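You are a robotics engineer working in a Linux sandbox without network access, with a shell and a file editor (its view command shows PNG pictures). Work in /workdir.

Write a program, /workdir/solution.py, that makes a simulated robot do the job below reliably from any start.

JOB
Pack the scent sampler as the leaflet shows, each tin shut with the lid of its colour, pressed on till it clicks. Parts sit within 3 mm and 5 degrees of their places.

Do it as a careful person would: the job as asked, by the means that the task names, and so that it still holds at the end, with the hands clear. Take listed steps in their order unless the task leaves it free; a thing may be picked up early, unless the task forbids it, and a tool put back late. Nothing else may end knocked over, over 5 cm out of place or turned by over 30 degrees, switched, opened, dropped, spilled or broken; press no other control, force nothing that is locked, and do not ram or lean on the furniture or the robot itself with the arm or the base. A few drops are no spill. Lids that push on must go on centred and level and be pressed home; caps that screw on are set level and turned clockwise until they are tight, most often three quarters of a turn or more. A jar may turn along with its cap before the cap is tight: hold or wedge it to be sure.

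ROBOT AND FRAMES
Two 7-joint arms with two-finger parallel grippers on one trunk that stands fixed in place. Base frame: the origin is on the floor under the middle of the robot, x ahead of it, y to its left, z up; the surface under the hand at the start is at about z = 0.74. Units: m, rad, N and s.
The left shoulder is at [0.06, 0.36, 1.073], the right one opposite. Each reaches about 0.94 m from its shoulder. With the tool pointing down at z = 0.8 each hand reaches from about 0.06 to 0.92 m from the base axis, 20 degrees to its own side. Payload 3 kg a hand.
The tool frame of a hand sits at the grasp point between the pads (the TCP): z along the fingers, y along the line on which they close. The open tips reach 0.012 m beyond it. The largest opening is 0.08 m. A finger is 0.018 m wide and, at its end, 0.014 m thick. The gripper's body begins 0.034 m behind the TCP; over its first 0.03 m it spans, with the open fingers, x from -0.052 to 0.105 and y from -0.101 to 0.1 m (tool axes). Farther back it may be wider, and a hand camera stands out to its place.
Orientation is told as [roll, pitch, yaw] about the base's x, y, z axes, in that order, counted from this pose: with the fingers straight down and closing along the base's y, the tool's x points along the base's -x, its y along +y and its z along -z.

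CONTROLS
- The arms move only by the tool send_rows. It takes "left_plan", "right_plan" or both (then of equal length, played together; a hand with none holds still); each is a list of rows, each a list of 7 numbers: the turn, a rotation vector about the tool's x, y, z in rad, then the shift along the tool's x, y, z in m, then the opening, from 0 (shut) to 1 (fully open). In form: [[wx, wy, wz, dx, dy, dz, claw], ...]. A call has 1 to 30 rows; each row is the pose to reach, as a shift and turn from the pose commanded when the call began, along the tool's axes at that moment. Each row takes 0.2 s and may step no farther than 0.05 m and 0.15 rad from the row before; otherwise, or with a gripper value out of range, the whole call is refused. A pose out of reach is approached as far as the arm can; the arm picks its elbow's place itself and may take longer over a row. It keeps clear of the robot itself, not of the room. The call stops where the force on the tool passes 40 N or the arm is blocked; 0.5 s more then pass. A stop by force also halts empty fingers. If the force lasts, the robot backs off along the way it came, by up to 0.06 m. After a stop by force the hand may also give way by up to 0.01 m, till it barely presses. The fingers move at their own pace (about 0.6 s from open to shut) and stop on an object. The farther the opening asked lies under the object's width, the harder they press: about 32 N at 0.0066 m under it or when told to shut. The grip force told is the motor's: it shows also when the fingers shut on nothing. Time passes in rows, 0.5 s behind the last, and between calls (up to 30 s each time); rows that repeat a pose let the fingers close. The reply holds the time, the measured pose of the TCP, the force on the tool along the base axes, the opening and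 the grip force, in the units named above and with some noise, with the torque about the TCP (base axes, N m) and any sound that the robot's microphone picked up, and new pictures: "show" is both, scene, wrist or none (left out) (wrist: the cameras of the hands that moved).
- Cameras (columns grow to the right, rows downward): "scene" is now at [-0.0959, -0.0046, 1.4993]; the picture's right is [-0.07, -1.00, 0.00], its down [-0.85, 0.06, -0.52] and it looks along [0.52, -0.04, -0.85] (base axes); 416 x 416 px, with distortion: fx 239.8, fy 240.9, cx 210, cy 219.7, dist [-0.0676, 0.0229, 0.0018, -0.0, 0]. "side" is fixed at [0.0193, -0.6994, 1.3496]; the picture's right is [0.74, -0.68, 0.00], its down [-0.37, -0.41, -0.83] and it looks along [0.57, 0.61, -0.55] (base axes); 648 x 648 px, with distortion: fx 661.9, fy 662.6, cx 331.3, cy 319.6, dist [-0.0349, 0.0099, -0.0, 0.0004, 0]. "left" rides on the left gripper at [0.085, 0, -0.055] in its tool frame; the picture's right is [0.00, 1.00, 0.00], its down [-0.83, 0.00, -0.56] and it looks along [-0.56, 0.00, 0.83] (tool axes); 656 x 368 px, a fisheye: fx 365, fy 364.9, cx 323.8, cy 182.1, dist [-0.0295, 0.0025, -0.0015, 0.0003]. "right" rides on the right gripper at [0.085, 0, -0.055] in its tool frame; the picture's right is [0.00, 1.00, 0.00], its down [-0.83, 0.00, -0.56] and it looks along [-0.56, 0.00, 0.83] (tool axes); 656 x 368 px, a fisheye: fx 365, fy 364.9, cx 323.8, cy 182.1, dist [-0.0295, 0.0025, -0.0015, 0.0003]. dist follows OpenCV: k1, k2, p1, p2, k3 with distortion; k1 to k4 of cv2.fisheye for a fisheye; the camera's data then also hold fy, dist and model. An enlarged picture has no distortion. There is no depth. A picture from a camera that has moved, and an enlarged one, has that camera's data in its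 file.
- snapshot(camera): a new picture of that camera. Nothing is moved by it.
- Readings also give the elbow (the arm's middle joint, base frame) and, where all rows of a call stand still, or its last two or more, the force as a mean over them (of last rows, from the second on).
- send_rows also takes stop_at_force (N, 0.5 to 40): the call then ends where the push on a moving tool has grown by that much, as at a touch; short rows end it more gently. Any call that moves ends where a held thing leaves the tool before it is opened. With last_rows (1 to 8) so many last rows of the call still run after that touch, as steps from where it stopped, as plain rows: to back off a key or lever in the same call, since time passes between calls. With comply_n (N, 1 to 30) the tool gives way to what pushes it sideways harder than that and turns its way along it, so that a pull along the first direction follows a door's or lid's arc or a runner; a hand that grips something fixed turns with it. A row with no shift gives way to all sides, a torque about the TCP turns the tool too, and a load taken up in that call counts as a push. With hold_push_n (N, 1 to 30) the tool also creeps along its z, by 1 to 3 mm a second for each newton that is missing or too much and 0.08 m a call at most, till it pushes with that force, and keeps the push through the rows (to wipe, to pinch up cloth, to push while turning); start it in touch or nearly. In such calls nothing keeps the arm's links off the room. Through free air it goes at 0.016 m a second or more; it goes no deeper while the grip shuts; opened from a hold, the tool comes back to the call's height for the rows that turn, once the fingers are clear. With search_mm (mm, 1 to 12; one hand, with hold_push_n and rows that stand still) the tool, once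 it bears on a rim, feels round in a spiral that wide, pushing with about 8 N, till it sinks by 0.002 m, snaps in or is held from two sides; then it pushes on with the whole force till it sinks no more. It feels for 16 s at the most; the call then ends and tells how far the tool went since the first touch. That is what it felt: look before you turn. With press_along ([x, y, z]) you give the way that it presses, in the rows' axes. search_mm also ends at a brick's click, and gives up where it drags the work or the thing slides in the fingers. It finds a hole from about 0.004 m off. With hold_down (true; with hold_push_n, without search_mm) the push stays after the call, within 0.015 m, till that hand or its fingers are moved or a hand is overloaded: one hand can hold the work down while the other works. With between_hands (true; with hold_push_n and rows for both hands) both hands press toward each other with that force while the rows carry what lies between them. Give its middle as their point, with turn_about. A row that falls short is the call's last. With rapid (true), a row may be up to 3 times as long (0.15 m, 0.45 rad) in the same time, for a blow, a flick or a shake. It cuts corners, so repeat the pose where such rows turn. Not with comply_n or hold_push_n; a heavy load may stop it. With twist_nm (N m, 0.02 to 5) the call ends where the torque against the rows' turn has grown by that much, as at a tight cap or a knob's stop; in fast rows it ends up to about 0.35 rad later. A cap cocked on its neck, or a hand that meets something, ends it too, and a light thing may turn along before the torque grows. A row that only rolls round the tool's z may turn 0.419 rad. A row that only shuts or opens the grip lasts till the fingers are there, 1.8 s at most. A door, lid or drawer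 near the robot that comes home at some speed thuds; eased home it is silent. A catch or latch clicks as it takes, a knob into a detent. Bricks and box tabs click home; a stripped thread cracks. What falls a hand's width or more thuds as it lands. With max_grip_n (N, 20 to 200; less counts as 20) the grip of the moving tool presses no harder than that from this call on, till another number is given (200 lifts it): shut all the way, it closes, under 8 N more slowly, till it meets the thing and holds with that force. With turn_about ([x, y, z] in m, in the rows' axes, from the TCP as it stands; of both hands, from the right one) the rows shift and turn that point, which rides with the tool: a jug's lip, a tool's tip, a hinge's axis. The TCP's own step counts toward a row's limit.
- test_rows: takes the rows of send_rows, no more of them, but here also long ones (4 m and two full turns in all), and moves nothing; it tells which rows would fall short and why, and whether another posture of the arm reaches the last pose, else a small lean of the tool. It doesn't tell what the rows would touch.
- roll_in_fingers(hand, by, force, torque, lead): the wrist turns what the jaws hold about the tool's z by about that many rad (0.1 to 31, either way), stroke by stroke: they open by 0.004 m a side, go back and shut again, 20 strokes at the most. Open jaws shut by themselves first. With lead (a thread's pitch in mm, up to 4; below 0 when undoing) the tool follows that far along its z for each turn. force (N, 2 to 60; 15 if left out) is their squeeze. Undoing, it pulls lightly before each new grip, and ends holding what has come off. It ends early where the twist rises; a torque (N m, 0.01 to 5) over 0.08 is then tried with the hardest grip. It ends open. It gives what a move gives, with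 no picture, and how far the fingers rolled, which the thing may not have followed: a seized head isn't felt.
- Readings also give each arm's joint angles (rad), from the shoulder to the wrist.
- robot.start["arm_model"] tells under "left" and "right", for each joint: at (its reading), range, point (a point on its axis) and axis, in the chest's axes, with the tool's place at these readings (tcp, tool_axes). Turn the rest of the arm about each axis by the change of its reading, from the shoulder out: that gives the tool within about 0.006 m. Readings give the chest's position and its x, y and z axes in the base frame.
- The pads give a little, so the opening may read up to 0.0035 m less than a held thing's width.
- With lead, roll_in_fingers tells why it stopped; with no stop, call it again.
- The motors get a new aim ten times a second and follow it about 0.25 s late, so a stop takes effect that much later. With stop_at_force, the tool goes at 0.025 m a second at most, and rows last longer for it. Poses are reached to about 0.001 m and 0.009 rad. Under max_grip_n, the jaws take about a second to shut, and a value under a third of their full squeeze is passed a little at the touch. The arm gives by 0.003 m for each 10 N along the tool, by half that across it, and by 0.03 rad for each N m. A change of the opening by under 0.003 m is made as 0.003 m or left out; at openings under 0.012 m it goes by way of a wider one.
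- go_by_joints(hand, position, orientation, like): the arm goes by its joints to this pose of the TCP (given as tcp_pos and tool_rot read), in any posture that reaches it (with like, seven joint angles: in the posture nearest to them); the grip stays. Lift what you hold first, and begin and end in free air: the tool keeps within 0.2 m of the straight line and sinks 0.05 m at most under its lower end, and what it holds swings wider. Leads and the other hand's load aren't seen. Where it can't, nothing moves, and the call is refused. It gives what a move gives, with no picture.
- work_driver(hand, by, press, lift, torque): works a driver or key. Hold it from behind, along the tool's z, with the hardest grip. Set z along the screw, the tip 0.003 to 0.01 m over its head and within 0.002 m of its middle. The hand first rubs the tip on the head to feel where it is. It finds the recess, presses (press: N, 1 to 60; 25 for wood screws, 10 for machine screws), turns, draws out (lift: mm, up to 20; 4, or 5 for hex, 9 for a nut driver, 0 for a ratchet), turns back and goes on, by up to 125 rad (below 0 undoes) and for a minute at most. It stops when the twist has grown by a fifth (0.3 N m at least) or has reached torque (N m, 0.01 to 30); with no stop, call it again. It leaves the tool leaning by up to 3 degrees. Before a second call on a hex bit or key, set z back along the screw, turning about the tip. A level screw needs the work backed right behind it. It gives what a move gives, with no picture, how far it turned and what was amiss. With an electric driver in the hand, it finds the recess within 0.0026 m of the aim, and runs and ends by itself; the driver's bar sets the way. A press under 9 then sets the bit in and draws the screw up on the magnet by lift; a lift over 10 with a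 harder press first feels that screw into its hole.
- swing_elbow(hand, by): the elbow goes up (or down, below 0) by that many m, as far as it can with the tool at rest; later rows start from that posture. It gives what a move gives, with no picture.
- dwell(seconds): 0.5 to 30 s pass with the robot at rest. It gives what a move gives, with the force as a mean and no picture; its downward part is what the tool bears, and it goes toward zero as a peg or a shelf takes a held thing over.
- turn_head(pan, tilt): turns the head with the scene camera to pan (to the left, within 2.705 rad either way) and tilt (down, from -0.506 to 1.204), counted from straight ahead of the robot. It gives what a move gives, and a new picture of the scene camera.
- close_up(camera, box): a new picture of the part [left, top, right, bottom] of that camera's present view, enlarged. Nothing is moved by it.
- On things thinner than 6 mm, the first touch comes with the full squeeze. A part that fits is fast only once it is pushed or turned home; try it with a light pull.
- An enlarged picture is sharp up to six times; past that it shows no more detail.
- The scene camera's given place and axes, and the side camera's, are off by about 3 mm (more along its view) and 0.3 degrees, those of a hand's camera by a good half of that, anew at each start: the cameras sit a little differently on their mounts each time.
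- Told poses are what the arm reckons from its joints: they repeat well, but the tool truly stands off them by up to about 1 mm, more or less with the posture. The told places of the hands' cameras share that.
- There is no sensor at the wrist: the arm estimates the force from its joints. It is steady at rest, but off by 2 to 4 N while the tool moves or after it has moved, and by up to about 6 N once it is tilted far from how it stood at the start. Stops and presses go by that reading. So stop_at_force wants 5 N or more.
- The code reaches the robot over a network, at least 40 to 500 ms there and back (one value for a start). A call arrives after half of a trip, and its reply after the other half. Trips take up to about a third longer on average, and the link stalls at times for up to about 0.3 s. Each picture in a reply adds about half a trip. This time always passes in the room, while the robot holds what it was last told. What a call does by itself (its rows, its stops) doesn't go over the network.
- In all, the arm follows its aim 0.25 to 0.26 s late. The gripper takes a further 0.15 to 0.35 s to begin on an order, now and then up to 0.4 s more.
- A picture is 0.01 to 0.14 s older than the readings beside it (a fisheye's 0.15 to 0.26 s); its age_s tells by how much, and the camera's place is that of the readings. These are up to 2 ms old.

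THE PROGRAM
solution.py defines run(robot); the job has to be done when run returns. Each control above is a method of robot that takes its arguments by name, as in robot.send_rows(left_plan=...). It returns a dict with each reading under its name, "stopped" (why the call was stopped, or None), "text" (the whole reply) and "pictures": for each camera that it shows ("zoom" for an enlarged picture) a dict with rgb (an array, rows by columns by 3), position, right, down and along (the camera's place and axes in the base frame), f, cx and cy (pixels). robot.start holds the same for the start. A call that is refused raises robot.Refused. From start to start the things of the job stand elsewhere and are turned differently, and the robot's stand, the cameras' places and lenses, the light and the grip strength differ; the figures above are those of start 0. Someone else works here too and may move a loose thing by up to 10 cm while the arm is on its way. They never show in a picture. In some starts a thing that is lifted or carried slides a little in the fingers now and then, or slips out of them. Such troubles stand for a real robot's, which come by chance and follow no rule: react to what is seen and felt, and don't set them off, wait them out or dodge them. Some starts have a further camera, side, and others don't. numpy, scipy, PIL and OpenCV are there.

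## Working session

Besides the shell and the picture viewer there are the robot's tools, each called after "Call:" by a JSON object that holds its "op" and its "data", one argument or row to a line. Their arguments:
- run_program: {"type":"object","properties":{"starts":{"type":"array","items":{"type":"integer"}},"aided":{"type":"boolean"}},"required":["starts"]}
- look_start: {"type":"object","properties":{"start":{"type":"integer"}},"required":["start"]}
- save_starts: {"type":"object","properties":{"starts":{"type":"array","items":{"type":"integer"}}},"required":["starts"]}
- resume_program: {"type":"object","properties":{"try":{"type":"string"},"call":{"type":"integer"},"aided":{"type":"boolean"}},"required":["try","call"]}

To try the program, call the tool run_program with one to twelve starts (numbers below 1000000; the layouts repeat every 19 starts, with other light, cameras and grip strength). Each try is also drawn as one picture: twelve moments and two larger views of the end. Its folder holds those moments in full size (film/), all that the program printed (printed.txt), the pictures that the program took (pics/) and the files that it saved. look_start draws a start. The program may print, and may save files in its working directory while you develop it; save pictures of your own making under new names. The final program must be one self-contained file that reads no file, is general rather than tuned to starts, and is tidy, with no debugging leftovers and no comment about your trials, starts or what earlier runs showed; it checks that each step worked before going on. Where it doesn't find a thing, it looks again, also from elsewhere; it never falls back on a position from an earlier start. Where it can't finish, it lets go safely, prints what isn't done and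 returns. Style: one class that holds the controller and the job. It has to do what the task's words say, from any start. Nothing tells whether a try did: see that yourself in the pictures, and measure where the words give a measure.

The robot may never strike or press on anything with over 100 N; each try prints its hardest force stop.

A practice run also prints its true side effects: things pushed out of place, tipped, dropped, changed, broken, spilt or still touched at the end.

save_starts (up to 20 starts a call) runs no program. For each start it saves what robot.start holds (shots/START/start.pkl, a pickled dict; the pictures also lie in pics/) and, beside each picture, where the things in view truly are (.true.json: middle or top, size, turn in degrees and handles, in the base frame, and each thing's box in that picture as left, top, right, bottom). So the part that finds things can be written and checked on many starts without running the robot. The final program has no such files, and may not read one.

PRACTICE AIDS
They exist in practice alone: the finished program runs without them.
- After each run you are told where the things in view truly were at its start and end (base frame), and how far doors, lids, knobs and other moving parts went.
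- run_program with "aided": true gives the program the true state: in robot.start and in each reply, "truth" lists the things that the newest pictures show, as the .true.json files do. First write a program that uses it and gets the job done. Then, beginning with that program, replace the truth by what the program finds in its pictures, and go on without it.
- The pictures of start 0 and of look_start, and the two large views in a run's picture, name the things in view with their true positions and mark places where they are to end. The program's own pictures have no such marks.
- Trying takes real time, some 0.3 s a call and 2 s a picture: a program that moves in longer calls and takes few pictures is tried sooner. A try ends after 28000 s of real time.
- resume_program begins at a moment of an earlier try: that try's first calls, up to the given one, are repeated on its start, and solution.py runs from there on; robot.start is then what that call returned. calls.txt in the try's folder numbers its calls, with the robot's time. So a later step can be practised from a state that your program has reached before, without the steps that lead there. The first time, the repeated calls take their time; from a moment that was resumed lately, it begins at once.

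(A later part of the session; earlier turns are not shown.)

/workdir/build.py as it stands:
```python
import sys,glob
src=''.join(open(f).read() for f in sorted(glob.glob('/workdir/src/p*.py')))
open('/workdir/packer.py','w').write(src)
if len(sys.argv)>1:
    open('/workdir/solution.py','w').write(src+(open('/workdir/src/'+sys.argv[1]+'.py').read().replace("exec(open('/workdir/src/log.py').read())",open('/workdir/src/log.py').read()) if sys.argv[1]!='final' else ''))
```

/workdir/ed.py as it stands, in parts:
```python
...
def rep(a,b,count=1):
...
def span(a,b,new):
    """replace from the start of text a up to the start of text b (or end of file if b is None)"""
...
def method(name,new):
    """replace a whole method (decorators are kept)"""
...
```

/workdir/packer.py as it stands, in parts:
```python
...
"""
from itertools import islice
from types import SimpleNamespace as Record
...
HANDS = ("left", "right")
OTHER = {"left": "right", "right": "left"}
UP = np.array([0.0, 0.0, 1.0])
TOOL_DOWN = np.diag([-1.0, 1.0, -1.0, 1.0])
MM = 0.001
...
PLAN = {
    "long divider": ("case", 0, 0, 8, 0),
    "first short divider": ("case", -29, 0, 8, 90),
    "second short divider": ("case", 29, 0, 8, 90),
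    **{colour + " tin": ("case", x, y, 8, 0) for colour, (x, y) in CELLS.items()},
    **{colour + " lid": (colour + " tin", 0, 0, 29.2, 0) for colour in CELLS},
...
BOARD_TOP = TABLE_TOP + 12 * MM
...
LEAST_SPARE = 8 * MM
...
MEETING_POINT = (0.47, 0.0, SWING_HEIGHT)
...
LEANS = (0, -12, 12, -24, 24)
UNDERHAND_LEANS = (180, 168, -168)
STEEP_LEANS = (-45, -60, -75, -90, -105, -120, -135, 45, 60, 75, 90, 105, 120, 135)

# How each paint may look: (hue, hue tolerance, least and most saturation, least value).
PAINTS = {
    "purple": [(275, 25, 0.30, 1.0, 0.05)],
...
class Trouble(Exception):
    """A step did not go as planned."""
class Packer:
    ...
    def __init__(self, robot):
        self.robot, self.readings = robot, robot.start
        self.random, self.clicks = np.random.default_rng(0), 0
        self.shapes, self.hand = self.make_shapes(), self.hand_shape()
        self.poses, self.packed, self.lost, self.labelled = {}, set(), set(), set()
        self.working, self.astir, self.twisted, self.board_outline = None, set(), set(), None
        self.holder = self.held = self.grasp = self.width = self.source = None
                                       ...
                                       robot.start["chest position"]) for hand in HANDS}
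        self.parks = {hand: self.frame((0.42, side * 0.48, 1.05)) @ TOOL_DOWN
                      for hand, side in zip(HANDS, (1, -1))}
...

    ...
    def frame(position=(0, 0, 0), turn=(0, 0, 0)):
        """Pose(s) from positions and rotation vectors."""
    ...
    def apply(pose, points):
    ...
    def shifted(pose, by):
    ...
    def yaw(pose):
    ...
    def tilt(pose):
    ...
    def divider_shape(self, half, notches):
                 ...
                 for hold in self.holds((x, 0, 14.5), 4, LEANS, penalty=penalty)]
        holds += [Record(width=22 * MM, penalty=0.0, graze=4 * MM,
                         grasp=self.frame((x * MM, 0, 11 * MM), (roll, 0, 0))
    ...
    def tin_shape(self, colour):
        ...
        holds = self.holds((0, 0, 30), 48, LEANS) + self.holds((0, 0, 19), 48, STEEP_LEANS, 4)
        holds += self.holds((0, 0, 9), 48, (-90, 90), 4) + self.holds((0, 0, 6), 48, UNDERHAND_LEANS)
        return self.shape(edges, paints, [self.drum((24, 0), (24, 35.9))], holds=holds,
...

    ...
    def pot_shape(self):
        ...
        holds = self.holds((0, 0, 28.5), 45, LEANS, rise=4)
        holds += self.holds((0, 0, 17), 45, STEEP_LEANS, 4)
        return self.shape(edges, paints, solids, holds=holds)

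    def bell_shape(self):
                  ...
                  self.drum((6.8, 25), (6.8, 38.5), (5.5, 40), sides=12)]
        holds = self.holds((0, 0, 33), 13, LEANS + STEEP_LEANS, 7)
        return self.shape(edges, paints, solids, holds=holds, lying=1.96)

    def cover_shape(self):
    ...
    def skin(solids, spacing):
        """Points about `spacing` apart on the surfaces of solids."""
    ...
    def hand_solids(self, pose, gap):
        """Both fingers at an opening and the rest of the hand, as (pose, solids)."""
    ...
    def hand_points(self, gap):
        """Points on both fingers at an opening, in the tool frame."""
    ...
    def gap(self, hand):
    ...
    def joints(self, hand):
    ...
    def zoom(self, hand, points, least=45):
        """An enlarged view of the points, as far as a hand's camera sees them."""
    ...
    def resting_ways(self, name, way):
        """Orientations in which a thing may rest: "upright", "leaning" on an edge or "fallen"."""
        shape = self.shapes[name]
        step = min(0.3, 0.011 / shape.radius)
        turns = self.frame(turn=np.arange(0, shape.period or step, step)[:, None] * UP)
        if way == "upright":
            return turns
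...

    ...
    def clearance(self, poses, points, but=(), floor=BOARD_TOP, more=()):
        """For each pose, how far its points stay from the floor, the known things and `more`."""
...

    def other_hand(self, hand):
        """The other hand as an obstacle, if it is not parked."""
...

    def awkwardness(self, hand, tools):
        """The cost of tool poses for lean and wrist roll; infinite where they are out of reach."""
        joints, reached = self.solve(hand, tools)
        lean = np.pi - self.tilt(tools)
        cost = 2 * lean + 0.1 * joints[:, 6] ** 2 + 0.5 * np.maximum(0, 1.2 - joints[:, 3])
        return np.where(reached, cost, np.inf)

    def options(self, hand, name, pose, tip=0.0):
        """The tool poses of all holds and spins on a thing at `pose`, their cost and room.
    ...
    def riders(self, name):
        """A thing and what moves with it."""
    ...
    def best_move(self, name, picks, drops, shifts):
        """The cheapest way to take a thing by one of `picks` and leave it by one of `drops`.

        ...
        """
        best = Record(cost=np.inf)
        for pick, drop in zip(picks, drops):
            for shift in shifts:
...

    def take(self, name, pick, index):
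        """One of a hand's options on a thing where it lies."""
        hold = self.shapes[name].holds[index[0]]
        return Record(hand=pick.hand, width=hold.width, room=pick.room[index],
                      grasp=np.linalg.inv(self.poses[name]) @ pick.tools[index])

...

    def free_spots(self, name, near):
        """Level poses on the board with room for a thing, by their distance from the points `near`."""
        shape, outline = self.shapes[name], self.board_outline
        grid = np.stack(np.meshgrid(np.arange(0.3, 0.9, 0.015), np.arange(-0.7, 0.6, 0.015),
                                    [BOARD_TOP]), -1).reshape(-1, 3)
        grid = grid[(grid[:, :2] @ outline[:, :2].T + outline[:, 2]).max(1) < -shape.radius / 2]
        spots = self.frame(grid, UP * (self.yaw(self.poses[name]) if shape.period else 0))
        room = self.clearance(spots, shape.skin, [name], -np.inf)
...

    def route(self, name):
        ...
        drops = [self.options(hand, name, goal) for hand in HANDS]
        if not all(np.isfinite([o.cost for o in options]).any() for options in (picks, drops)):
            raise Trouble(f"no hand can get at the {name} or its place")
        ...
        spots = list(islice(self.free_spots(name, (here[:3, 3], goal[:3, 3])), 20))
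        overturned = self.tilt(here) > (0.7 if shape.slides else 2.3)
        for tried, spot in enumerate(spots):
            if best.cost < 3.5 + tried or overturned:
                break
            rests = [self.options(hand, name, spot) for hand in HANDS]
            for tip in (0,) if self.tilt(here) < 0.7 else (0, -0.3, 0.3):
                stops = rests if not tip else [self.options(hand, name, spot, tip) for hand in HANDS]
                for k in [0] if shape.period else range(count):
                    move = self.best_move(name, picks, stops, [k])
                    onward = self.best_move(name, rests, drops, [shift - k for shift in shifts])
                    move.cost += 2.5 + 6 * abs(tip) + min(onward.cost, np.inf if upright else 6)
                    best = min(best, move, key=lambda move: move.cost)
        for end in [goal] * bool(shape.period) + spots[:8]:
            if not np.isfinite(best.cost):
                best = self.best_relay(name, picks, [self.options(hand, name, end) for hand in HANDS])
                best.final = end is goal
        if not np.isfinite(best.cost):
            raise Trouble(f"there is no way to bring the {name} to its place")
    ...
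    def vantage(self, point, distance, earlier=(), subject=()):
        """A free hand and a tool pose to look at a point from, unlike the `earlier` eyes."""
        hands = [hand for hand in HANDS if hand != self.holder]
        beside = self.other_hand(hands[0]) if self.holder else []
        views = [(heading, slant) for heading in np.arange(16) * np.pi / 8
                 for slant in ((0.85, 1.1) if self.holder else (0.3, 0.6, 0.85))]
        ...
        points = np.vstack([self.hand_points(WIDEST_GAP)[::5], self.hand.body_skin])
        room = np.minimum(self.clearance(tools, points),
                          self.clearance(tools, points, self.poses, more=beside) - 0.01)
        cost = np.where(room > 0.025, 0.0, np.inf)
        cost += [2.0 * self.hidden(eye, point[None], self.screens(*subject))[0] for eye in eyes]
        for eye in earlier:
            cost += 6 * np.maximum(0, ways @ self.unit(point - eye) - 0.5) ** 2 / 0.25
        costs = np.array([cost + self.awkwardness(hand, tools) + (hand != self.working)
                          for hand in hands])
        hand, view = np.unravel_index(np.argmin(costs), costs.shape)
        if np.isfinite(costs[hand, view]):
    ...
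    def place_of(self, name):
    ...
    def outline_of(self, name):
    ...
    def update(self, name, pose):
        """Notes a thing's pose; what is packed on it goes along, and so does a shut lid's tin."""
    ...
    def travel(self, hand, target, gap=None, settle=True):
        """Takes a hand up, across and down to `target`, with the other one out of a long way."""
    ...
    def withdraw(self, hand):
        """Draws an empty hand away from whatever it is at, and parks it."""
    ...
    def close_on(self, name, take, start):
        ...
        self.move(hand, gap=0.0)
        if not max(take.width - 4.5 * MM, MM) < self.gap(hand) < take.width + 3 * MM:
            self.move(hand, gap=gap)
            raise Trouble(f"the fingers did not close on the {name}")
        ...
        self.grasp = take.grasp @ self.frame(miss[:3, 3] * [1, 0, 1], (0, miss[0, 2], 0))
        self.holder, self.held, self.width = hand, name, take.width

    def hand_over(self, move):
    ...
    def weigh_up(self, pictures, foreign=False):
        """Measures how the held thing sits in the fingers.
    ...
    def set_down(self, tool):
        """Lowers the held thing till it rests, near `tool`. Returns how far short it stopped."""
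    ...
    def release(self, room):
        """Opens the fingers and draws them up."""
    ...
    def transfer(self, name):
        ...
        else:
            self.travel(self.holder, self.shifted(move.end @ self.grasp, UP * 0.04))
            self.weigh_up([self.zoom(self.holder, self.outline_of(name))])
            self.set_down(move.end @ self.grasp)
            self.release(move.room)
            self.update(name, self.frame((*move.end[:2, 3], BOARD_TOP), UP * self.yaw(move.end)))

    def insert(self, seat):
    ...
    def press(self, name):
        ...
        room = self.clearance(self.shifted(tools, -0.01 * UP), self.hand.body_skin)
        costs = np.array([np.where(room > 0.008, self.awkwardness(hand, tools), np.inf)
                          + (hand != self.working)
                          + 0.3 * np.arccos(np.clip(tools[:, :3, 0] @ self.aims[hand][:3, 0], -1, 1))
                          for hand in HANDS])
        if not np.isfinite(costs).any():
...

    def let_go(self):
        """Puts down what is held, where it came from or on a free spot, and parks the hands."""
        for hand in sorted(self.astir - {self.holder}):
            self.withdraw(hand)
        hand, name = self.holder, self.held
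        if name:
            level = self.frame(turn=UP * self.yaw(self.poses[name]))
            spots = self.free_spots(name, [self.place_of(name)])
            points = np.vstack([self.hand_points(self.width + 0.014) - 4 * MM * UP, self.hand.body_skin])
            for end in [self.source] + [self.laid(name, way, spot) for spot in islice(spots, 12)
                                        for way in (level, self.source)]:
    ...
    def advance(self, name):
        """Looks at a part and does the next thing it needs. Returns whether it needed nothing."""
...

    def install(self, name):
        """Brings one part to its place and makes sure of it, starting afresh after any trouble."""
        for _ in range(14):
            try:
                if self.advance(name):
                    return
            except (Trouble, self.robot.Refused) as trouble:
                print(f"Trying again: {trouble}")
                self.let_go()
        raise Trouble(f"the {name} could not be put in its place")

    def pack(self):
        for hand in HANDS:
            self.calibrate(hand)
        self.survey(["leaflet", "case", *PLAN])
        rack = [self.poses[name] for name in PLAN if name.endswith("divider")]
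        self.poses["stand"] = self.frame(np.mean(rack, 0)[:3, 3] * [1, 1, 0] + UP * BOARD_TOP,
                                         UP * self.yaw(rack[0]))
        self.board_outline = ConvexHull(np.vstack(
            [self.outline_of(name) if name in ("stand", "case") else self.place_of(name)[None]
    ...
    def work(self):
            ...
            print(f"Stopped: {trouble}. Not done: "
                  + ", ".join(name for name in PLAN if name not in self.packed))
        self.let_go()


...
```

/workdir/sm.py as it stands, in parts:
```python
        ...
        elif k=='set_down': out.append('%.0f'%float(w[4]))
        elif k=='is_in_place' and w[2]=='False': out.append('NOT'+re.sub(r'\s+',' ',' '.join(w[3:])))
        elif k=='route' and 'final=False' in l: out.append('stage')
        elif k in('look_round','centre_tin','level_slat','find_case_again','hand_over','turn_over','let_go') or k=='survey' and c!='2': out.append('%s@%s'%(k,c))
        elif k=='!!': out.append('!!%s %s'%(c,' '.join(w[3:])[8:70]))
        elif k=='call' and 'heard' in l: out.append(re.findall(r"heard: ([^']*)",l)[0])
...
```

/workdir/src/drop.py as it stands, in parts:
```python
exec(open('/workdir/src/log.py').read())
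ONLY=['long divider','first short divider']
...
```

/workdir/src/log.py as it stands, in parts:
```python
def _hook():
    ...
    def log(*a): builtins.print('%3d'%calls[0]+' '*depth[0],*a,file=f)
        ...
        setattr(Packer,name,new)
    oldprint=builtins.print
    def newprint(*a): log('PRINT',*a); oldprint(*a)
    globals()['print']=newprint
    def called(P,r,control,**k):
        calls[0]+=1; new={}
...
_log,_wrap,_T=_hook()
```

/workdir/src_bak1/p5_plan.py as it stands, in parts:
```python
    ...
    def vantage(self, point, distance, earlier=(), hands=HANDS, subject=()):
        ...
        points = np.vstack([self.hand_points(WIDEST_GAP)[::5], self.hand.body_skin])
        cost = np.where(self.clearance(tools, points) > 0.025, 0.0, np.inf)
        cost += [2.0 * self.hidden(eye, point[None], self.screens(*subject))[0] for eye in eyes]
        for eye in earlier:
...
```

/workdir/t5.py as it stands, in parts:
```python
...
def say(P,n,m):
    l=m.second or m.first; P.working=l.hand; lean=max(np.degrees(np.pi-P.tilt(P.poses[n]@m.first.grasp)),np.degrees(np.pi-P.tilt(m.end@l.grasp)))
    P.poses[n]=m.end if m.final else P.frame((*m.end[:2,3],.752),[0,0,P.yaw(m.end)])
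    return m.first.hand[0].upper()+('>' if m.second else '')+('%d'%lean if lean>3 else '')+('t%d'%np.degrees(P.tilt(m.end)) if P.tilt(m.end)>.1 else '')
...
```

View /workdir/runs/020_start20/film.png

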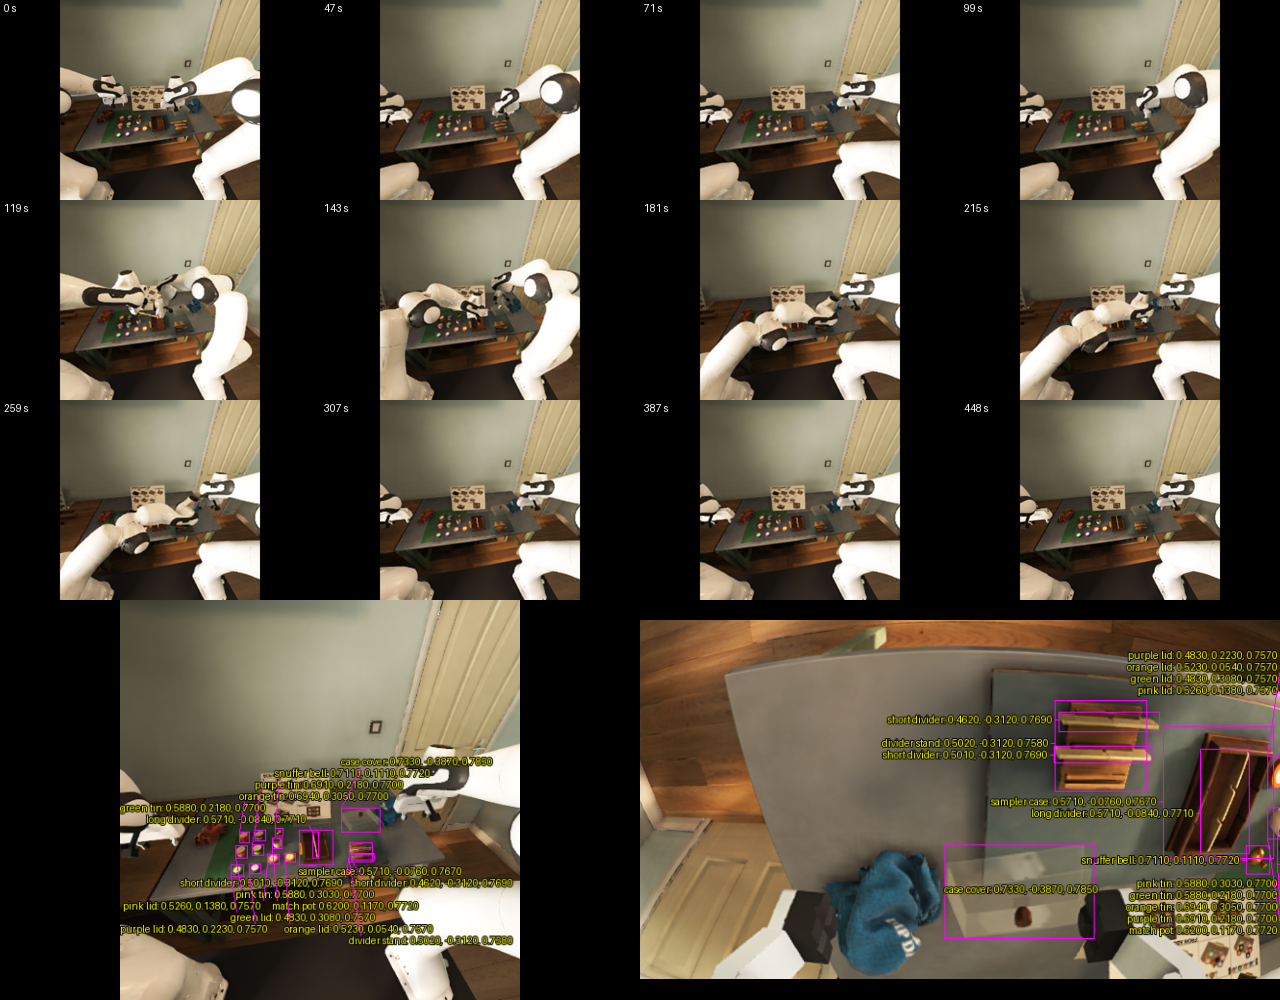

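```bash
cd /workdir && cat > e9.py <<'E'
from ed import *
rep("self.frame((0.42, side * 0.48, 1.05))","self.frame((0.38, side * 0.55, 1.06))")
rep("""        self.random, self.clicks = np.random.default_rng(0), 0
""","""        self.random, self.clicks, self.setbacks = np.random.default_rng(0), 0, 0
""")
rep("""        holds += [Record(width=22 * MM""","""        holds += [hold for x in np.arange(10 - half, half - 9, 16)
                  if min(abs(x - notch) for notch in notches) > 10
                  for hold in self.holds((x, 0, 7.5), 4, UNDERHAND_LEANS, rise=-4)]
        holds += [Record(width=22 * MM""")
rep("""        holds += self.holds((0, 0, 17), 45, STEEP_LEANS, 4)
""","""        holds += self.holds((0, 0, 17), 45, STEEP_LEANS, 4) + self.holds((0, 0, 8), 45, SIDE_LEANS, 4)
""")
rep("self.holds((0, 0, 9), 48, (-90, 90), 4)","self.holds((0, 0, 9), 48, SIDE_LEANS, 4)")
rep("""        holds = self.holds((0, 0, 33), 13, LEANS + STEEP_LEANS, 7)
""","""        holds = self.holds((0, 0, 33), 13, LEANS + STEEP_LEANS, 7)
        holds += self.holds((0, 0, 1), 44, SIDE_LEANS + UNDERHAND_LEANS, 4)
""")
span("STEEP_LEANS = (","\n# How each paint","""STEEP_LEANS = (-45, 45)
SIDE_LEANS = (-70, 70, -90, 90, -112, 112, -135, 135)
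""")
rep("""        cost = 2 * lean + 0.1 * joints[:, 6] ** 2 + 0.5 * np.maximum(0, 1.2 - joints[:, 3])
""","""        cost = 2 * lean + 0.1 * joints[:, 6] ** 2 + 0.5 * np.maximum(0, 1.2 - joints[:, 3])
        cost += 6 * np.maximum(0, -np.sign(self.shoulders[hand][1]) * tools[:, 1, 3] - 0.15)
        cost += 0.7 * max(0, self.setbacks - 1) * self.random.random(len(tools))
""")
rep('''        """The cost of tool poses for lean and wrist roll; infinite where they are out of reach."""
''','''        """The cost of tool poses for lean, roll and stretch; infinite where they are out of reach.

        After setbacks, chance has a say, so that what has failed is tried in another way.
        """
''')
method('other_hand','''    def other_hand(self, hand, planned=False):
        """The other hand as an obstacle; with `planned`, where it will be when this one moves."""
        other = OTHER[hand]
        pose = self.parks[other] if planned and other != self.holder else self.tool(other)
        return self.hand_solids(pose, self.gap(other))
''')
method('options','''    def options(self, hand, name, pose, holds=None):
        """The tool poses of all holds and spins on a thing at `pose`, their cost and room."""
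        shape = self.shapes[name]
        spun = pose @ self.frame(turn=(shape.spins[:, None] if holds is None else [[0]]) * UP)
        holds = holds or shape.holds
        tools = np.array([spun @ hold.grasp for hold in holds])
        cost, room = np.full(tools.shape[:2], np.inf), np.zeros(tools.shape[:2])
        fair = (tools[..., 2, 2] < -0.5) & (np.abs(tools[..., 2, 1]) < 0.45)
        if fair.any():
            cost[fair] = self.awkwardness(hand, tools[fair])
        floor = min(BOARD_TOP, self.apply(pose, shape.corners)[:, 2].min() + MM)
        carried = self.riders(name)
        for k, hold in enumerate(holds):
            fair = np.isfinite(cost[k])
            if fair.any():
                fingers = self.hand_points(hold.width + LEAST_SPARE) - UP * hold.graze
                room[k, fair] = np.minimum(
                    self.clearance(tools[k, fair], fingers, carried, floor),
                    self.clearance(tools[k, fair], self.hand.body_skin, carried, floor) - 2 * MM)
                cost[k] += hold.penalty + 4 * np.abs(tools[k, :, 2, 1])
        cost += np.where(room > 1.2 * MM, np.maximum(0, 1 - room / (5 * MM)), np.inf)
        return Record(hand=hand, holds=holds, tools=tools, cost=cost, room=room)

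    def makeshift_holds(self, name):
        """Ways for upright fingers to pinch a thing, however it lies."""
        shape, pose, holds = self.shapes[name], self.poses[name], []
        cloud = self.apply(pose, self.skin(shape.solids, 3 * MM))
        for along in np.arange(-3, 4) * 0.28 * shape.radius if shape.slides else [0]:
            for turn in np.arange(0, 6.2, np.pi if shape.slides else np.pi / 8) + self.yaw(pose):
                tool = self.frame(self.place_of(name) + along * pose[:3, 0], turn * UP) @ TOOL_DOWN
                local = self.apply(np.linalg.inv(tool), cloud)
                local = local[np.abs(local[:, 0]) < 0.01]
                low, high = local.min(0), local.max(0)
                for share in (0.55, 0.75, 1.0) if high[1] - low[1] < 0.066 else ():
                    tips = low[2] + share * (high[2] - low[2])
                    grasp = tool @ self.frame((0, (low[1] + high[1]) / 2, tips - 0.012))
                    holds.append(Record(width=high[1] - low[1], graze=3 * MM,
                                        penalty=2 - share + 30 * (high[1] - low[1]) + 10 * abs(along),
                                        grasp=np.linalg.inv(pose) @ grasp))
        return holds
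''')
rep("""        hold = self.shapes[name].holds[index[0]]
        return Record(hand=pick.hand, width=hold.width, room=pick.room[index],
""","""        return Record(hand=pick.hand, width=pick.holds[index[0]].width, room=pick.room[index],
""")
span("""        if not all(np.isfinite([o.cost for o in options]).any()""","""        best = Record(cost=np.inf)
        if upright or shape.period:""","""        if not np.isfinite([drop.cost for drop in drops]).any():
            raise Trouble(f"no hand can get at the place of the {name}")
""")
span("""        overturned = self.tilt(here)""","""        for end in [goal] * bool""","""        for tried, spot in enumerate(spots):
            if best.cost < 3.5 + tried or self.tilt(here) > (0.7 if shape.slides else 1.1):
                break
            rests = [self.options(hand, name, spot) for hand in HANDS]
            for k in [0] if shape.period else range(count):
                move = self.best_move(name, picks, rests, [k])
                onward = self.best_move(name, rests, drops, [shift - k for shift in shifts])
                move.cost += 2.5 + min(onward.cost, np.inf if upright else 6)
                best = min(best, move, key=lambda move: move.cost)
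""")
rep("""        if not np.isfinite(best.cost):
            raise Trouble(f"there is no way to bring the {name} to its place")
        return best
""",'''        return best if np.isfinite(best.cost) else self.clearing(name, picks)

    def clearing(self, name, picks):
        """A move that takes a thing, just as it lies, to a free spot between the arms."""
        here = self.poses[name]
        if not np.isfinite([pick.cost for pick in picks]).any():
            holds = self.makeshift_holds(name)
            picks = [self.options(hand, name, here, holds) for hand in HANDS if holds]
        for pick in sorted(picks, key=lambda pick: pick.cost.min()):
            if np.isfinite(pick.cost.min()):
                first = self.take(name, pick, np.unravel_index(pick.cost.argmin(), pick.cost.shape))
                end = self.resting_place(name, first.hand, first.grasp, first.width, [here])
                if end is not None:
                    return Record(cost=pick.cost.min(), first=first, second=None, final=False, end=end, room=0.01)
        raise Trouble(f"no hand can get at the {name}")

    def resting_place(self, name, hand, grasp, width, ways):
        """Where a hand can lay a thing down in the open, tilted as one of the `ways`; or None."""
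        shape = self.shapes[name]
        turns = self.frame(turn=np.arange(12)[:, None] * np.pi / 6 * UP)
        poses = np.concatenate([turns @ way for way in ways])
        poses = poses[(poses @ grasp)[:, 2, 2] < -0.5]
        bottoms = self.apply(poses, shape.centre[None])[:, 0]
        bottoms[:, 2] = self.apply(poses, shape.corners)[..., 2].min(1)
        grid = self.board_grid(0.03, shape.radius / 2)
        grid = grid[np.argsort(np.linalg.norm(grid[:, :2] - MEETING_POINT[:2], axis=1))]
        points = np.vstack([self.hand_points(width + 0.024)[::4], self.hand.body_skin,
                            self.apply(np.linalg.inv(grasp), shape.skin)])
        for margin in (0.015, 0.006) if len(poses) else ():
            for spot in grid:
                ends = self.shifted(poses, spot - bottoms)
                ends = ends[self.clearance(ends @ grasp, points, [name], -np.inf) > margin]
                cost = self.awkwardness(hand, ends @ grasp) if len(ends) else [np.inf]
                if np.isfinite(min(cost)):
                    return ends[np.argmin(cost)]
        return None
''')
span("""        shape, outline = self.shapes[name], self.board_outline
""","""        spots = self.frame(grid, UP""","""        shape = self.shapes[name]
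        grid = self.board_grid(0.015, shape.radius / 2)
""")
rep("""    def free_spots(self, name, near):""",'''    def board_grid(self, step, margin):
        """Points on the board, `step` apart and `margin` within the part known to be level."""
        grid = np.stack(np.meshgrid(np.arange(0.3, 0.9, step), np.arange(-0.7, 0.6, step),
                                    [BOARD_TOP]), -1).reshape(-1, 3)
        return grid[(grid[:, :2] @ self.board_outline[:, :2].T + self.board_outline[:, 2]).max(1) < -margin]

    def free_spots(self, name, near):''')
span("""        hands = [hand for hand in HANDS if hand != self.holder]
""","""        views = [(heading""","""        hands = [hand for hand in HANDS if hand != self.holder]
""")
span("""        room = np.minimum(self.clearance(tools, points),""","""        cost += [2.0 * self.hidden""","""        cost = np.where(self.clearance(tools, points) > 0.025, 0.0, np.inf)
""")
rep("""        costs = np.array([cost + self.awkwardness(hand, tools) + (hand != self.working)
                          for hand in hands])
        hand, view""","""        costs = np.array([np.where(
            self.clearance(tools, points, self.poses, more=self.other_hand(hand, True)) > 0.035,
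            cost + self.awkwardness(hand, tools) + (hand != self.working), np.inf) for hand in hands])
        hand, view""")
rep("""            self.travel(self.holder, self.shifted(move.end @ self.grasp, UP * 0.04))
            self.weigh_up([self.zoom(self.holder, self.outline_of(name))])
            self.set_down(move.end @ self.grasp)
            self.release(move.room)
            self.update(name, self.frame((*move.end[:2, 3], BOARD_TOP), UP * self.yaw(move.end)))
""","""            self.lay_down(move.end, move.room)

    def lay_down(self, end, room):
        \"\"\"Leaves the held thing at the pose `end` on the board.\"\"\"
        name = self.held
        self.travel(self.holder, self.shifted(end @ self.grasp, UP * 0.04))
        if self.tilt(end) < 0.05:
            with suppress(Trouble):
                self.weigh_up([self.zoom(self.holder, self.outline_of(name))])
        self.set_down(end @ self.grasp)
        self.release(room)
        self.update(name, end)
""")
rep("from itertools import","from contextlib import suppress\nfrom itertools import")
method('let_go','''    def let_go(self):
        """Puts down what is held, on a free spot or where it came from, and parks the hands."""
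        for hand in sorted(self.astir - {self.holder}):
            self.withdraw(hand)
        hand, name, self.working = self.holder, self.held, None
        if name:
            end = self.resting_place(name, hand, self.grasp, self.width, [np.eye(4), self.source])
            self.lay_down(self.source if end is None else end, 0.004)
            self.withdraw(hand)
''')
method('laid','')
rep("""        if not max(take.width - 4.5 * MM, MM) < self.gap(hand) < take.width + 3 * MM:
""","""        if not MM < self.gap(hand) < take.width + 3 * MM:
""")
rep("""        self.holder, self.held, self.width = hand, name, take.width
""","""        self.holder, self.held, self.width = hand, name, min(take.width, self.gap(hand) + 2 * MM)
""")
method('install','''    def install(self, name):
        """Brings one part to its place and makes sure of it, starting afresh after any trouble."""
        self.setbacks = 0
        for _ in range(14):
            try:
                if self.advance(name):
                    return
            except (Trouble, self.robot.Refused) as trouble:
                print(f"Trying again: {trouble}")
                self.setbacks += 1
                self.rest()
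        raise Trouble(f"the {name} could not be put in its place")

    def rest(self):
        """Lets go and parks the hands, with a few attempts if that is hindered."""
        for _ in range(3):
            with suppress(Trouble, self.robot.Refused):
                return self.let_go()
''')
rep("""                  + ", ".join(name for name in PLAN if name not in self.packed))
        self.let_go()
""","""                  + ", ".join(name for name in PLAN if name not in self.packed))
        self.rest()
""")
E
python e9.py && python build.py && sed -i 's/pose=P.laid(n,\(.*\),P.frame((\*xy,.752)))/pose=\1; pose=P.shifted(pose,np.r_[xy-P.apply(pose,sh.centre[None])[0,:2],.752-P.apply(pose,sh.corners)[:,2].min()])/; s/(.first short divider.,90),/("first short divider",90),("first short divider",180),("first short divider",50),/' t22.py && python - <<'E'
s=open('/workdir/t5.py').read()
s=s.replace("P.poses[n]=m.end if m.final else P.frame((*m.end[:2,3],.752),[0,0,P.yaw(m.end)])","P.update(n,m.end)")
open('/workdir/t5.py','w').write(s)
E
(timeout 560 python t22.py 6 > v/t5.txt 2>&1 &) ; timeout 560 python t22.py 0; cat v/t5.txt
```

```text
0 long divider 90 4s (45,-26)R> (49,-25)R> (48,-23)R> (47,-21)R>
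0 first short divider 90 4s (46,-18)L>12 (50,-25)FAIL no hand (42,-28)R>12 (49,-21)L>12
0 first short divider 180 3s (42,-29)R> (47,-22)R> (37,-34)R>11 (46,-23)R>
0 first short divider 50 42s (44,-20)Rt50Rt50Rt50Rt50 (44,-28)Rt50Rt50Rt50Rt50 (44,-28)Rt50Rt50Rt50Rt50 (46,-21)Rt50Rt50Rt50Rt50
0 purple lid 180 16s (53,7)L>R (47,14)R>L (51,11)R>L (45,18)L>R
0 purple tin 180 18s (69,10)L>R (65,19)L>R (59,14)L>R (62,18)L>R
0 purple tin 90 16s (62,17)R>L (63,10)L>R (63,15)L>R (62,16)L>R
0 match pot 90 25s (47,-5)Lt89R>12L (45,7)L>12R (47,9)R>12L (45,8)R>12L
0 snuffer bell 112 11s (66,5)L>R (62,5)R>L (56,6)R>L (59,6)R>L
6 long divider 90 5s (66,-32)R>R12 (71,-30)R>23R (66,-32)R>23R (72,-30)FAIL no hand
6 first short divider 90 2s (63,-31)R>23 (68,-33)R>23 (66,-35)R>23 (64,-35)R>23
6 first short divider 180 2s (67,-29)R>23 (67,-31)R>23 (62,-28)R>23 (66,-33)R>23
6 first short divider 50 23s (62,-36)Rt50Rt50Rt50Rt50 (60,-35)Rt50Rt50Rt50Rt50 (66,-36)Rt50Rt50Rt50Rt50 (68,-31)Rt50Rt50Rt50Rt50
6 purple lid 180 9s (64,5)L>R (67,3)R>R (59,6)R>R (62,9)L>R
6 purple tin 180 18s (83,1)L>45LR (77,6)R>11LR (83,-3)FAIL no hand (82,-4)R>11LR
6 purple tin 90 22s (80,3)FAIL no hand (83,1)L24t89L>R (81,1)L>15R (83,-3)FAIL no hand
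6 match pot 90 28s (69,-5)Lt89R>11R (66,1)L>12R (70,-5)Lt89R>12R (67,0)R>12R
6 snuffer bell 112 14s (83,-4)FAIL no hand (78,-2)L>23R12 (79,0)FAIL no hand (76,-3)R>R
```

```bash
cd /workdir && sed -i "s/^ONLY=.*/ONLY=list(PLAN)[:3]/; s/^DROP=.*/DROP={n:1 for n in ONLY}/" src/drop.py && cat >> src/log.py <<'E'
print_=print
def print(*a): _log('PRINT',*a)
E
python - <<'E'
s=open('/workdir/src/log.py').read()
i=s.index("    oldprint="); j=s.index("    def called(")
s=s[:i]+s[j:]
s=s.replace("print_=print\n","")
open('/workdir/src/log.py','w').write(s)
s=open('/workdir/sm.py').read()
s=s.replace("        elif k=='!!':","        elif k=='PRINT': out.append('[%s %s]'%(c,' '.join(w[4 if w[2]=='Trying' else 2:])[:60]))\n        elif k=='DROP': out.append('DROP@'+c)\n        elif k=='seek' and int(c)>15 and 'err' in l and float(re.findall(r' s([\\d.]+) ',l)[0])>.5: out.append('<%s%s %s>'%(w[2][:2],re.findall(r' s0?([\\d.]+) ',l)[0],re.findall(r' (t[\\d]+)',l)[0]+'/'+w[-1]))\n        elif k=='!!':")
s=s.replace("'hand_over','turn_over','let_go'","'hand_over','drag'").replace("elif k=='route' and 'final=False' in l: out.append('stage')","elif k=='route': out.append(w[2][0].upper()+'>'*('>' in w[2])+'-stage'*('final=False' in l))")
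s=s.replace("elif k=='is_in_place' and w[2]=='False'","elif k=='hand_over': pass\n        elif k=='is_in_place' and w[2]=='False'")
open('/workdir/sm.py','w').write(s)
E
python build.py drop && python -c "import solution"
```

```text
(no output)
```

Call:
{"op": "run_program", "data": {
  "starts": [19,21,22,25],
  "aided": true
}}

```text
start 19: the program ran to its end; ended at 1658 s after 790 calls; force stops 1, the hardest at 40 N; side effects: none; picture: runs/021_start19/film.png
truly, at the start (base frame, m): sampler case middle [0.565, -0.092, 0.767], turned -90.0 degrees; long divider middle [0.493, -0.362, 0.769], turned -90.0 degrees; short divider middle [0.413, -0.362, 0.769], turned -90.0 degrees; short divider middle [0.453, -0.362, 0.769], turned -90.0 degrees; pink tin middle [0.512, 0.251, 0.77], turned -113.0 degrees; green tin middle [0.538, 0.168, 0.77], turned -90.0 degrees; orange tin middle [0.645, 0.267, 0.77], turned -14.0 degrees; purple tin middle [0.641, 0.181, 0.77], turned 151.0 degrees; match pot middle [0.486, 0.077, 0.772], turned 1.0 degrees; snuffer bell middle [0.603, 0.062, 0.772], turned 163.0 degrees; case cover middle [0.62, -0.312, 0.787], turned 80.0 degrees; pink lid middle [0.39, 0.08, 0.757], turned 139.0 degrees; green lid middle [0.433, 0.258, 0.757], turned -90.0 degrees; orange lid middle [0.433, 0.003, 0.757], turned -90.0 degrees; purple lid middle [0.433, 0.173, 0.757], turned -90.0 degrees; divider stand middle [0.453, -0.362, 0.758], turned -90.0 degrees
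truly, at the end (base frame, m): sampler case middle [0.565, -0.092, 0.767], turned -90.0 degrees; long divider middle [0.574, -0.092, 0.771], turned -90.0 degrees; short divider middle [0.411, -0.361, 0.769], turned -90.0 degrees; short divider middle [0.482, 0.081, 0.763], turned 90.0 degrees; pink tin middle [0.512, 0.251, 0.77], turned -113.0 degrees; green tin middle [0.538, 0.168, 0.77], turned -90.0 degrees; orange tin middle [0.645, 0.267, 0.77], turned -14.0 degrees; purple tin middle [0.641, 0.181, 0.77], turned 151.0 degrees; match pot middle [0.547, 0.054, 0.772], turned -1.0 degrees; snuffer bell middle [0.603, 0.062, 0.772], turned 163.0 degrees; case cover middle [0.62, -0.312, 0.787], turned 80.0 degrees; pink lid middle [0.39, 0.08, 0.757], turned 139.0 degrees; green lid middle [0.433, 0.258, 0.757], turned -90.0 degrees; orange lid middle [0.433, 0.003, 0.757], turned -90.0 degrees; purple lid middle [0.433, 0.173, 0.757], turned -90.0 degrees; divider stand middle [0.452, -0.362, 0.758], turned -90.0 degrees

start 21: the program ran to its end; ended at 408 s after 159 calls; force stops 0; side effects: none; picture: runs/021_start21/film.png
truly, at the start (base frame, m): sampler case middle [0.665, -0.092, 0.767], turned -90.0 degrees; long divider middle [0.593, -0.362, 0.769], turned -90.0 degrees; short divider middle [0.513, -0.362, 0.769], turned -90.0 degrees; short divider middle [0.553, -0.362, 0.769], turned -90.0 degrees; pink tin middle [0.792, 0.184, 0.77], turned -45.0 degrees; green tin middle [0.668, 0.145, 0.77], turned 16.0 degrees; orange tin middle [0.713, 0.273, 0.77], turned 140.0 degrees; purple tin middle [0.81, 0.271, 0.766], turned -117.0 degrees; match pot middle [0.614, 0.072, 0.772], turned 167.0 degrees; snuffer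 bell middle [0.704, 0.066, 0.772], turned -57.0 degrees; case cover middle [0.708, -0.372, 0.787], turned -90.0 degrees; pink lid middle [0.533, 0.088, 0.757], turned -90.0 degrees; green lid middle [0.501, 0.262, 0.757], turned -2.0 degrees; orange lid middle [0.501, 0.005, 0.757], turned 24.0 degrees; purple lid middle [0.533, 0.173, 0.757], turned -90.0 degrees; sampler board middle [0.633, -0.092, 0.746], turned -90.0 degrees
truly, at the end (base frame, m): sampler case middle [0.665, -0.092, 0.767], turned -90.0 degrees; long divider middle [0.712, -0.246, 0.754], turned 14.0 degrees; short divider middle [0.511, -0.362, 0.769], turned -90.0 degrees; short divider middle [0.551, -0.362, 0.769], turned -90.0 degrees; pink tin middle [0.792, 0.184, 0.77], turned -45.0 degrees; green tin middle [0.668, 0.145, 0.77], turned 16.0 degrees; orange tin middle [0.713, 0.273, 0.77], turned 140.0 degrees; purple tin middle [0.81, 0.271, 0.766], turned -117.0 degrees; match pot middle [0.614, 0.072, 0.772], turned 167.0 degrees; snuffer bell middle [0.704, 0.066, 0.772], turned -57.0 degrees; case cover middle [0.708, -0.372, 0.787], turned -90.0 degrees; pink lid middle [0.533, 0.088, 0.757], turned -90.0 degrees; green lid middle [0.501, 0.262, 0.757], turned -2.0 degrees; orange lid middle [0.501, 0.005, 0.757], turned 24.0 degrees; purple lid middle [0.533, 0.173, 0.757], turned -90.0 degrees; divider stand middle [0.551, -0.362, 0.758], turned -90.0 degrees

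start 22: the program ran to its end; ended at 431 s after 163 calls; force stops 0; side effects: none; picture: runs/021_start22/film.png
truly, at the start (base frame, m): sampler case middle [0.602, -0.013, 0.767], turned 80.0 degrees; long divider middle [0.497, -0.257, 0.769], turned -90.0 degrees; short divider middle [0.417, -0.257, 0.769], turned -90.0 degrees; short divider middle [0.457, -0.257, 0.769], turned -90.0 degrees; pink tin middle [0.508, 0.359, 0.77], turned -163.0 degrees; green tin middle [0.539, 0.273, 0.77], turned -90.0 degrees; orange tin middle [0.667, 0.343, 0.77], turned -39.0 degrees; purple tin middle [0.65, 0.251, 0.77], turned 77.0 degrees; match pot middle [0.539, 0.183, 0.772], turned -90.0 degrees; snuffer bell middle [0.617, 0.175, 0.772], turned -123.0 degrees; case cover middle [0.612, -0.266, 0.787], turned -90.0 degrees; pink lid middle [0.434, 0.193, 0.757], turned -90.0 degrees; green lid middle [0.419, 0.357, 0.757], turned -46.0 degrees; orange lid middle [0.435, 0.108, 0.757], turned -90.0 degrees; purple lid middle [0.434, 0.278, 0.757], turned -90.0 degrees; sampler leaflet middle [0.854, -0.009, 0.873], turned -87.0 degrees
truly, at the end (base frame, m): sampler case middle [0.602, -0.013, 0.767], turned 80.0 degrees; long divider middle [0.596, -0.13, 0.754], turned -13.0 degrees; short divider middle [0.417, -0.257, 0.769], turned -90.0 degrees; short divider middle [0.457, -0.257, 0.769], turned -90.0 degrees; pink tin middle [0.508, 0.359, 0.77], turned -163.0 degrees; green tin middle [0.539, 0.273, 0.77], turned -90.0 degrees; orange tin middle [0.667, 0.343, 0.77], turned -39.0 degrees; purple tin middle [0.65, 0.251, 0.77], turned 77.0 degrees; match pot middle [0.539, 0.183, 0.772], turned -90.0 degrees; snuffer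 bell middle [0.617, 0.175, 0.772], turned -123.0 degrees; case cover middle [0.612, -0.266, 0.787], turned -90.0 degrees; pink lid middle [0.434, 0.193, 0.757], turned -90.0 degrees; green lid middle [0.419, 0.357, 0.757], turned -46.0 degrees; orange lid middle [0.435, 0.108, 0.757], turned -90.0 degrees; purple lid middle [0.434, 0.278, 0.757], turned -90.0 degrees; divider stand middle [0.457, -0.257, 0.758], turned -90.0 degrees

start 25: the program ran to its end; ended at 1574 s after 700 calls; force stops 0; side effects: none; picture: runs/021_start25/film.png
truly, at the start (base frame, m): sampler case middle [0.746, -0.177, 0.767], turned -89.0 degrees; long divider middle [0.643, -0.462, 0.769], turned -90.0 degrees; short divider middle [0.563, -0.462, 0.769], turned -90.0 degrees; short divider middle [0.603, -0.462, 0.769], turned -90.0 degrees; pink tin middle [0.688, 0.153, 0.77], turned -90.0 degrees; green tin middle [0.688, 0.068, 0.77], turned -90.0 degrees; orange tin middle [0.816, 0.153, 0.77], turned -44.0 degrees; purple tin middle [0.807, 0.05, 0.77], turned 8.0 degrees; match pot middle [0.688, -0.022, 0.772], turned -90.0 degrees; snuffer bell middle [0.778, -0.022, 0.772], turned -90.0 degrees; case cover middle [0.758, -0.472, 0.787], turned -90.0 degrees; pink lid middle [0.583, -0.012, 0.757], turned -90.0 degrees; green lid middle [0.583, 0.158, 0.757], turned -90.0 degrees; orange lid middle [0.541, -0.093, 0.757], turned -4.0 degrees; purple lid middle [0.607, 0.069, 0.757], turned -26.0 degrees; sampler board middle [0.683, -0.192, 0.746], turned -90.0 degrees
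truly, at the end (base frame, m): sampler case middle [0.743, -0.176, 0.767], turned -89.0 degrees; long divider middle [0.752, -0.176, 0.771], turned -89.0 degrees; short divider middle [0.563, -0.462, 0.769], turned -90.0 degrees; short divider middle [0.631, -0.07, 0.763], turned 89.0 degrees; pink tin middle [0.688, 0.153, 0.77], turned -90.0 degrees; green tin middle [0.688, 0.068, 0.77], turned -90.0 degrees; orange tin middle [0.816, 0.153, 0.77], turned -44.0 degrees; purple tin middle [0.807, 0.05, 0.77], turned 8.0 degrees; match pot middle [0.688, -0.022, 0.772], turned -90.0 degrees; snuffer bell middle [0.778, -0.022, 0.772], turned -90.0 degrees; case cover middle [0.749, -0.406, 0.787], turned -90.0 degrees; pink lid middle [0.583, -0.012, 0.757], turned -90.0 degrees; green lid middle [0.583, 0.158, 0.757], turned -90.0 degrees; orange lid middle [0.541, -0.093, 0.757], turned -4.0 degrees; purple lid middle [0.607, 0.069, 0.757], turned -26.0 degrees; divider stand middle [0.603, -0.462, 0.758], turned -90.0 degrees
```

```bash
cd /workdir; python sm.py '021*' | cut -c1-1800
```

```text
021_start19 | 11 lod R DROP@23 [25 the long divider slipped out] look_round@27 <lo.76 t179/t0> R> 1 | 77 fid R DROP@93 [95 the first short divider slipped out] look_round@98 <fi.61 t168/t0> R> 21 22 21 22 [160 the first short divider does not go into its place] -1 L 22 22 22 22 [213 the first short divider does not go into its place] 0 R 22 22 22 21 [270 the first short divider does not go into its place] -0 R 24 24 24 24 [328 the first short divider does not go into its place] 2 R 22 22 22 22 [383 the first short divider does not go into its place] 0 R 24 24 24 24 [438 the first short divider does not go into its place] 2 R [474 the left arm fell short] 0 L 22 22 22 22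 [532 the first short divider does not go into its place] -0 R 22 22 22 22 [590 the first short divider does not go into its place] -0 <ma.85 t0/t0> R [618 the first short divider slipped out] look_round@621 <fi.56 t18/t165> survey@631 <fi.66 t20/t165> R 22 22 22 22 [698 the first short divider does not go into its place] -1 look_round@718 <fi.69 t87/t90> L> [749 it found no way there; nothing moved] -1 R [777 the left arm fell short] -0 !!789 'the first short divider could not be put in its place') [789 Stopped: the first short divider could not be put in its pla] work t 1658 cpu 197
021_start21 | 11 lod R DROP@26 [28 the long divider slipped out] look_round@31 <lo.80 t90/t90> [45 no hand can get at the long divider] [54 no hand can get at the long divider] [63 no hand can get at the long divider] [72 no hand can get at the long divider] [83 no hand can get at the long divider] [93 no hand can get at the long divider] [102 no hand can get at the long divider] [111 no hand can get at the long divider] [120 no hand can get at the long divider] [129 no hand can get at the long divider] [139 no hand can get at the long divider] [148 no hand can get at the long divider] [157 no hand can get at the long divider] !!159 'the long divider could not be put in its place') [159 Stopped: the long divider could not be put in its place. Not] work t 408 cpu 67
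021_start22 | 11 lod R DROP@24 [26 the long divider slipped out] look_round@29 <lo.72 t92/t90> [42 no hand can get at the long divider] [51 no hand can get at the long divider] [60 no hand can get at the long divider] [70 no hand can get at the long divider] [79 no hand can get at the long divider] [88 no hand can get at the long divider] [98 no hand can get at the long divider] [111 no hand can get at the long divider] [122 no hand can get at the long divider] [131 no hand can get at the long divider] [141 no hand can get at the long divider] [150 no hand can get at the long divider] [161 no hand can get at the long divider] !!163 'the long divider could not be put in its place') [163 Stopped: the long divider could not be put in its place. Not] work t 431 cpu 76
021_start25 | 11 lod R [20 the fingers met something beside the long divider] <co.73 t0/t0> R DROP@37 [39 the long divider slipped out] look_round@42 <lo.80 t9/t10> look_round@55 <gr.83 t0/t0> R 2 | 87 fid R DROP@101 [103 the first short divider slipped out] look_round@106 <fi.63 t95/t90> R> !!126 'it found no way there; nothing moved') [126 it found no way there; nothing moved] 0 L> [172 the first short divider cannot be lined up with its place] 1 R [201 the left arm fell short] 0 R 10 10 10 19 [258 the first short divider does not go into its place] -0 R [287 the left arm fell short] -0 R 10 19 13 13 [340 the first short divider does not go into its place] 2 R [371 the left arm fell short] -0 R 13 12 12 22 [429 the first short divider does not go into its place] 1 R [461 the left arm fell short] 0 R 10 10 10 18 [516 the first short divider does not go into its place] 0 R 20 10 10 10 [576 the first short divider does not go into its place] -0 R 10 10 10 20 [629 the first short divider does not go into its place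] -1 R 11 11 21 11 [686 the first short divider does not go into its place] -0 !!699 'the first short divider could not be put in its place') [699 Stopped: the first short divider could not be put in its pla] work t 1574 cpu 132
```

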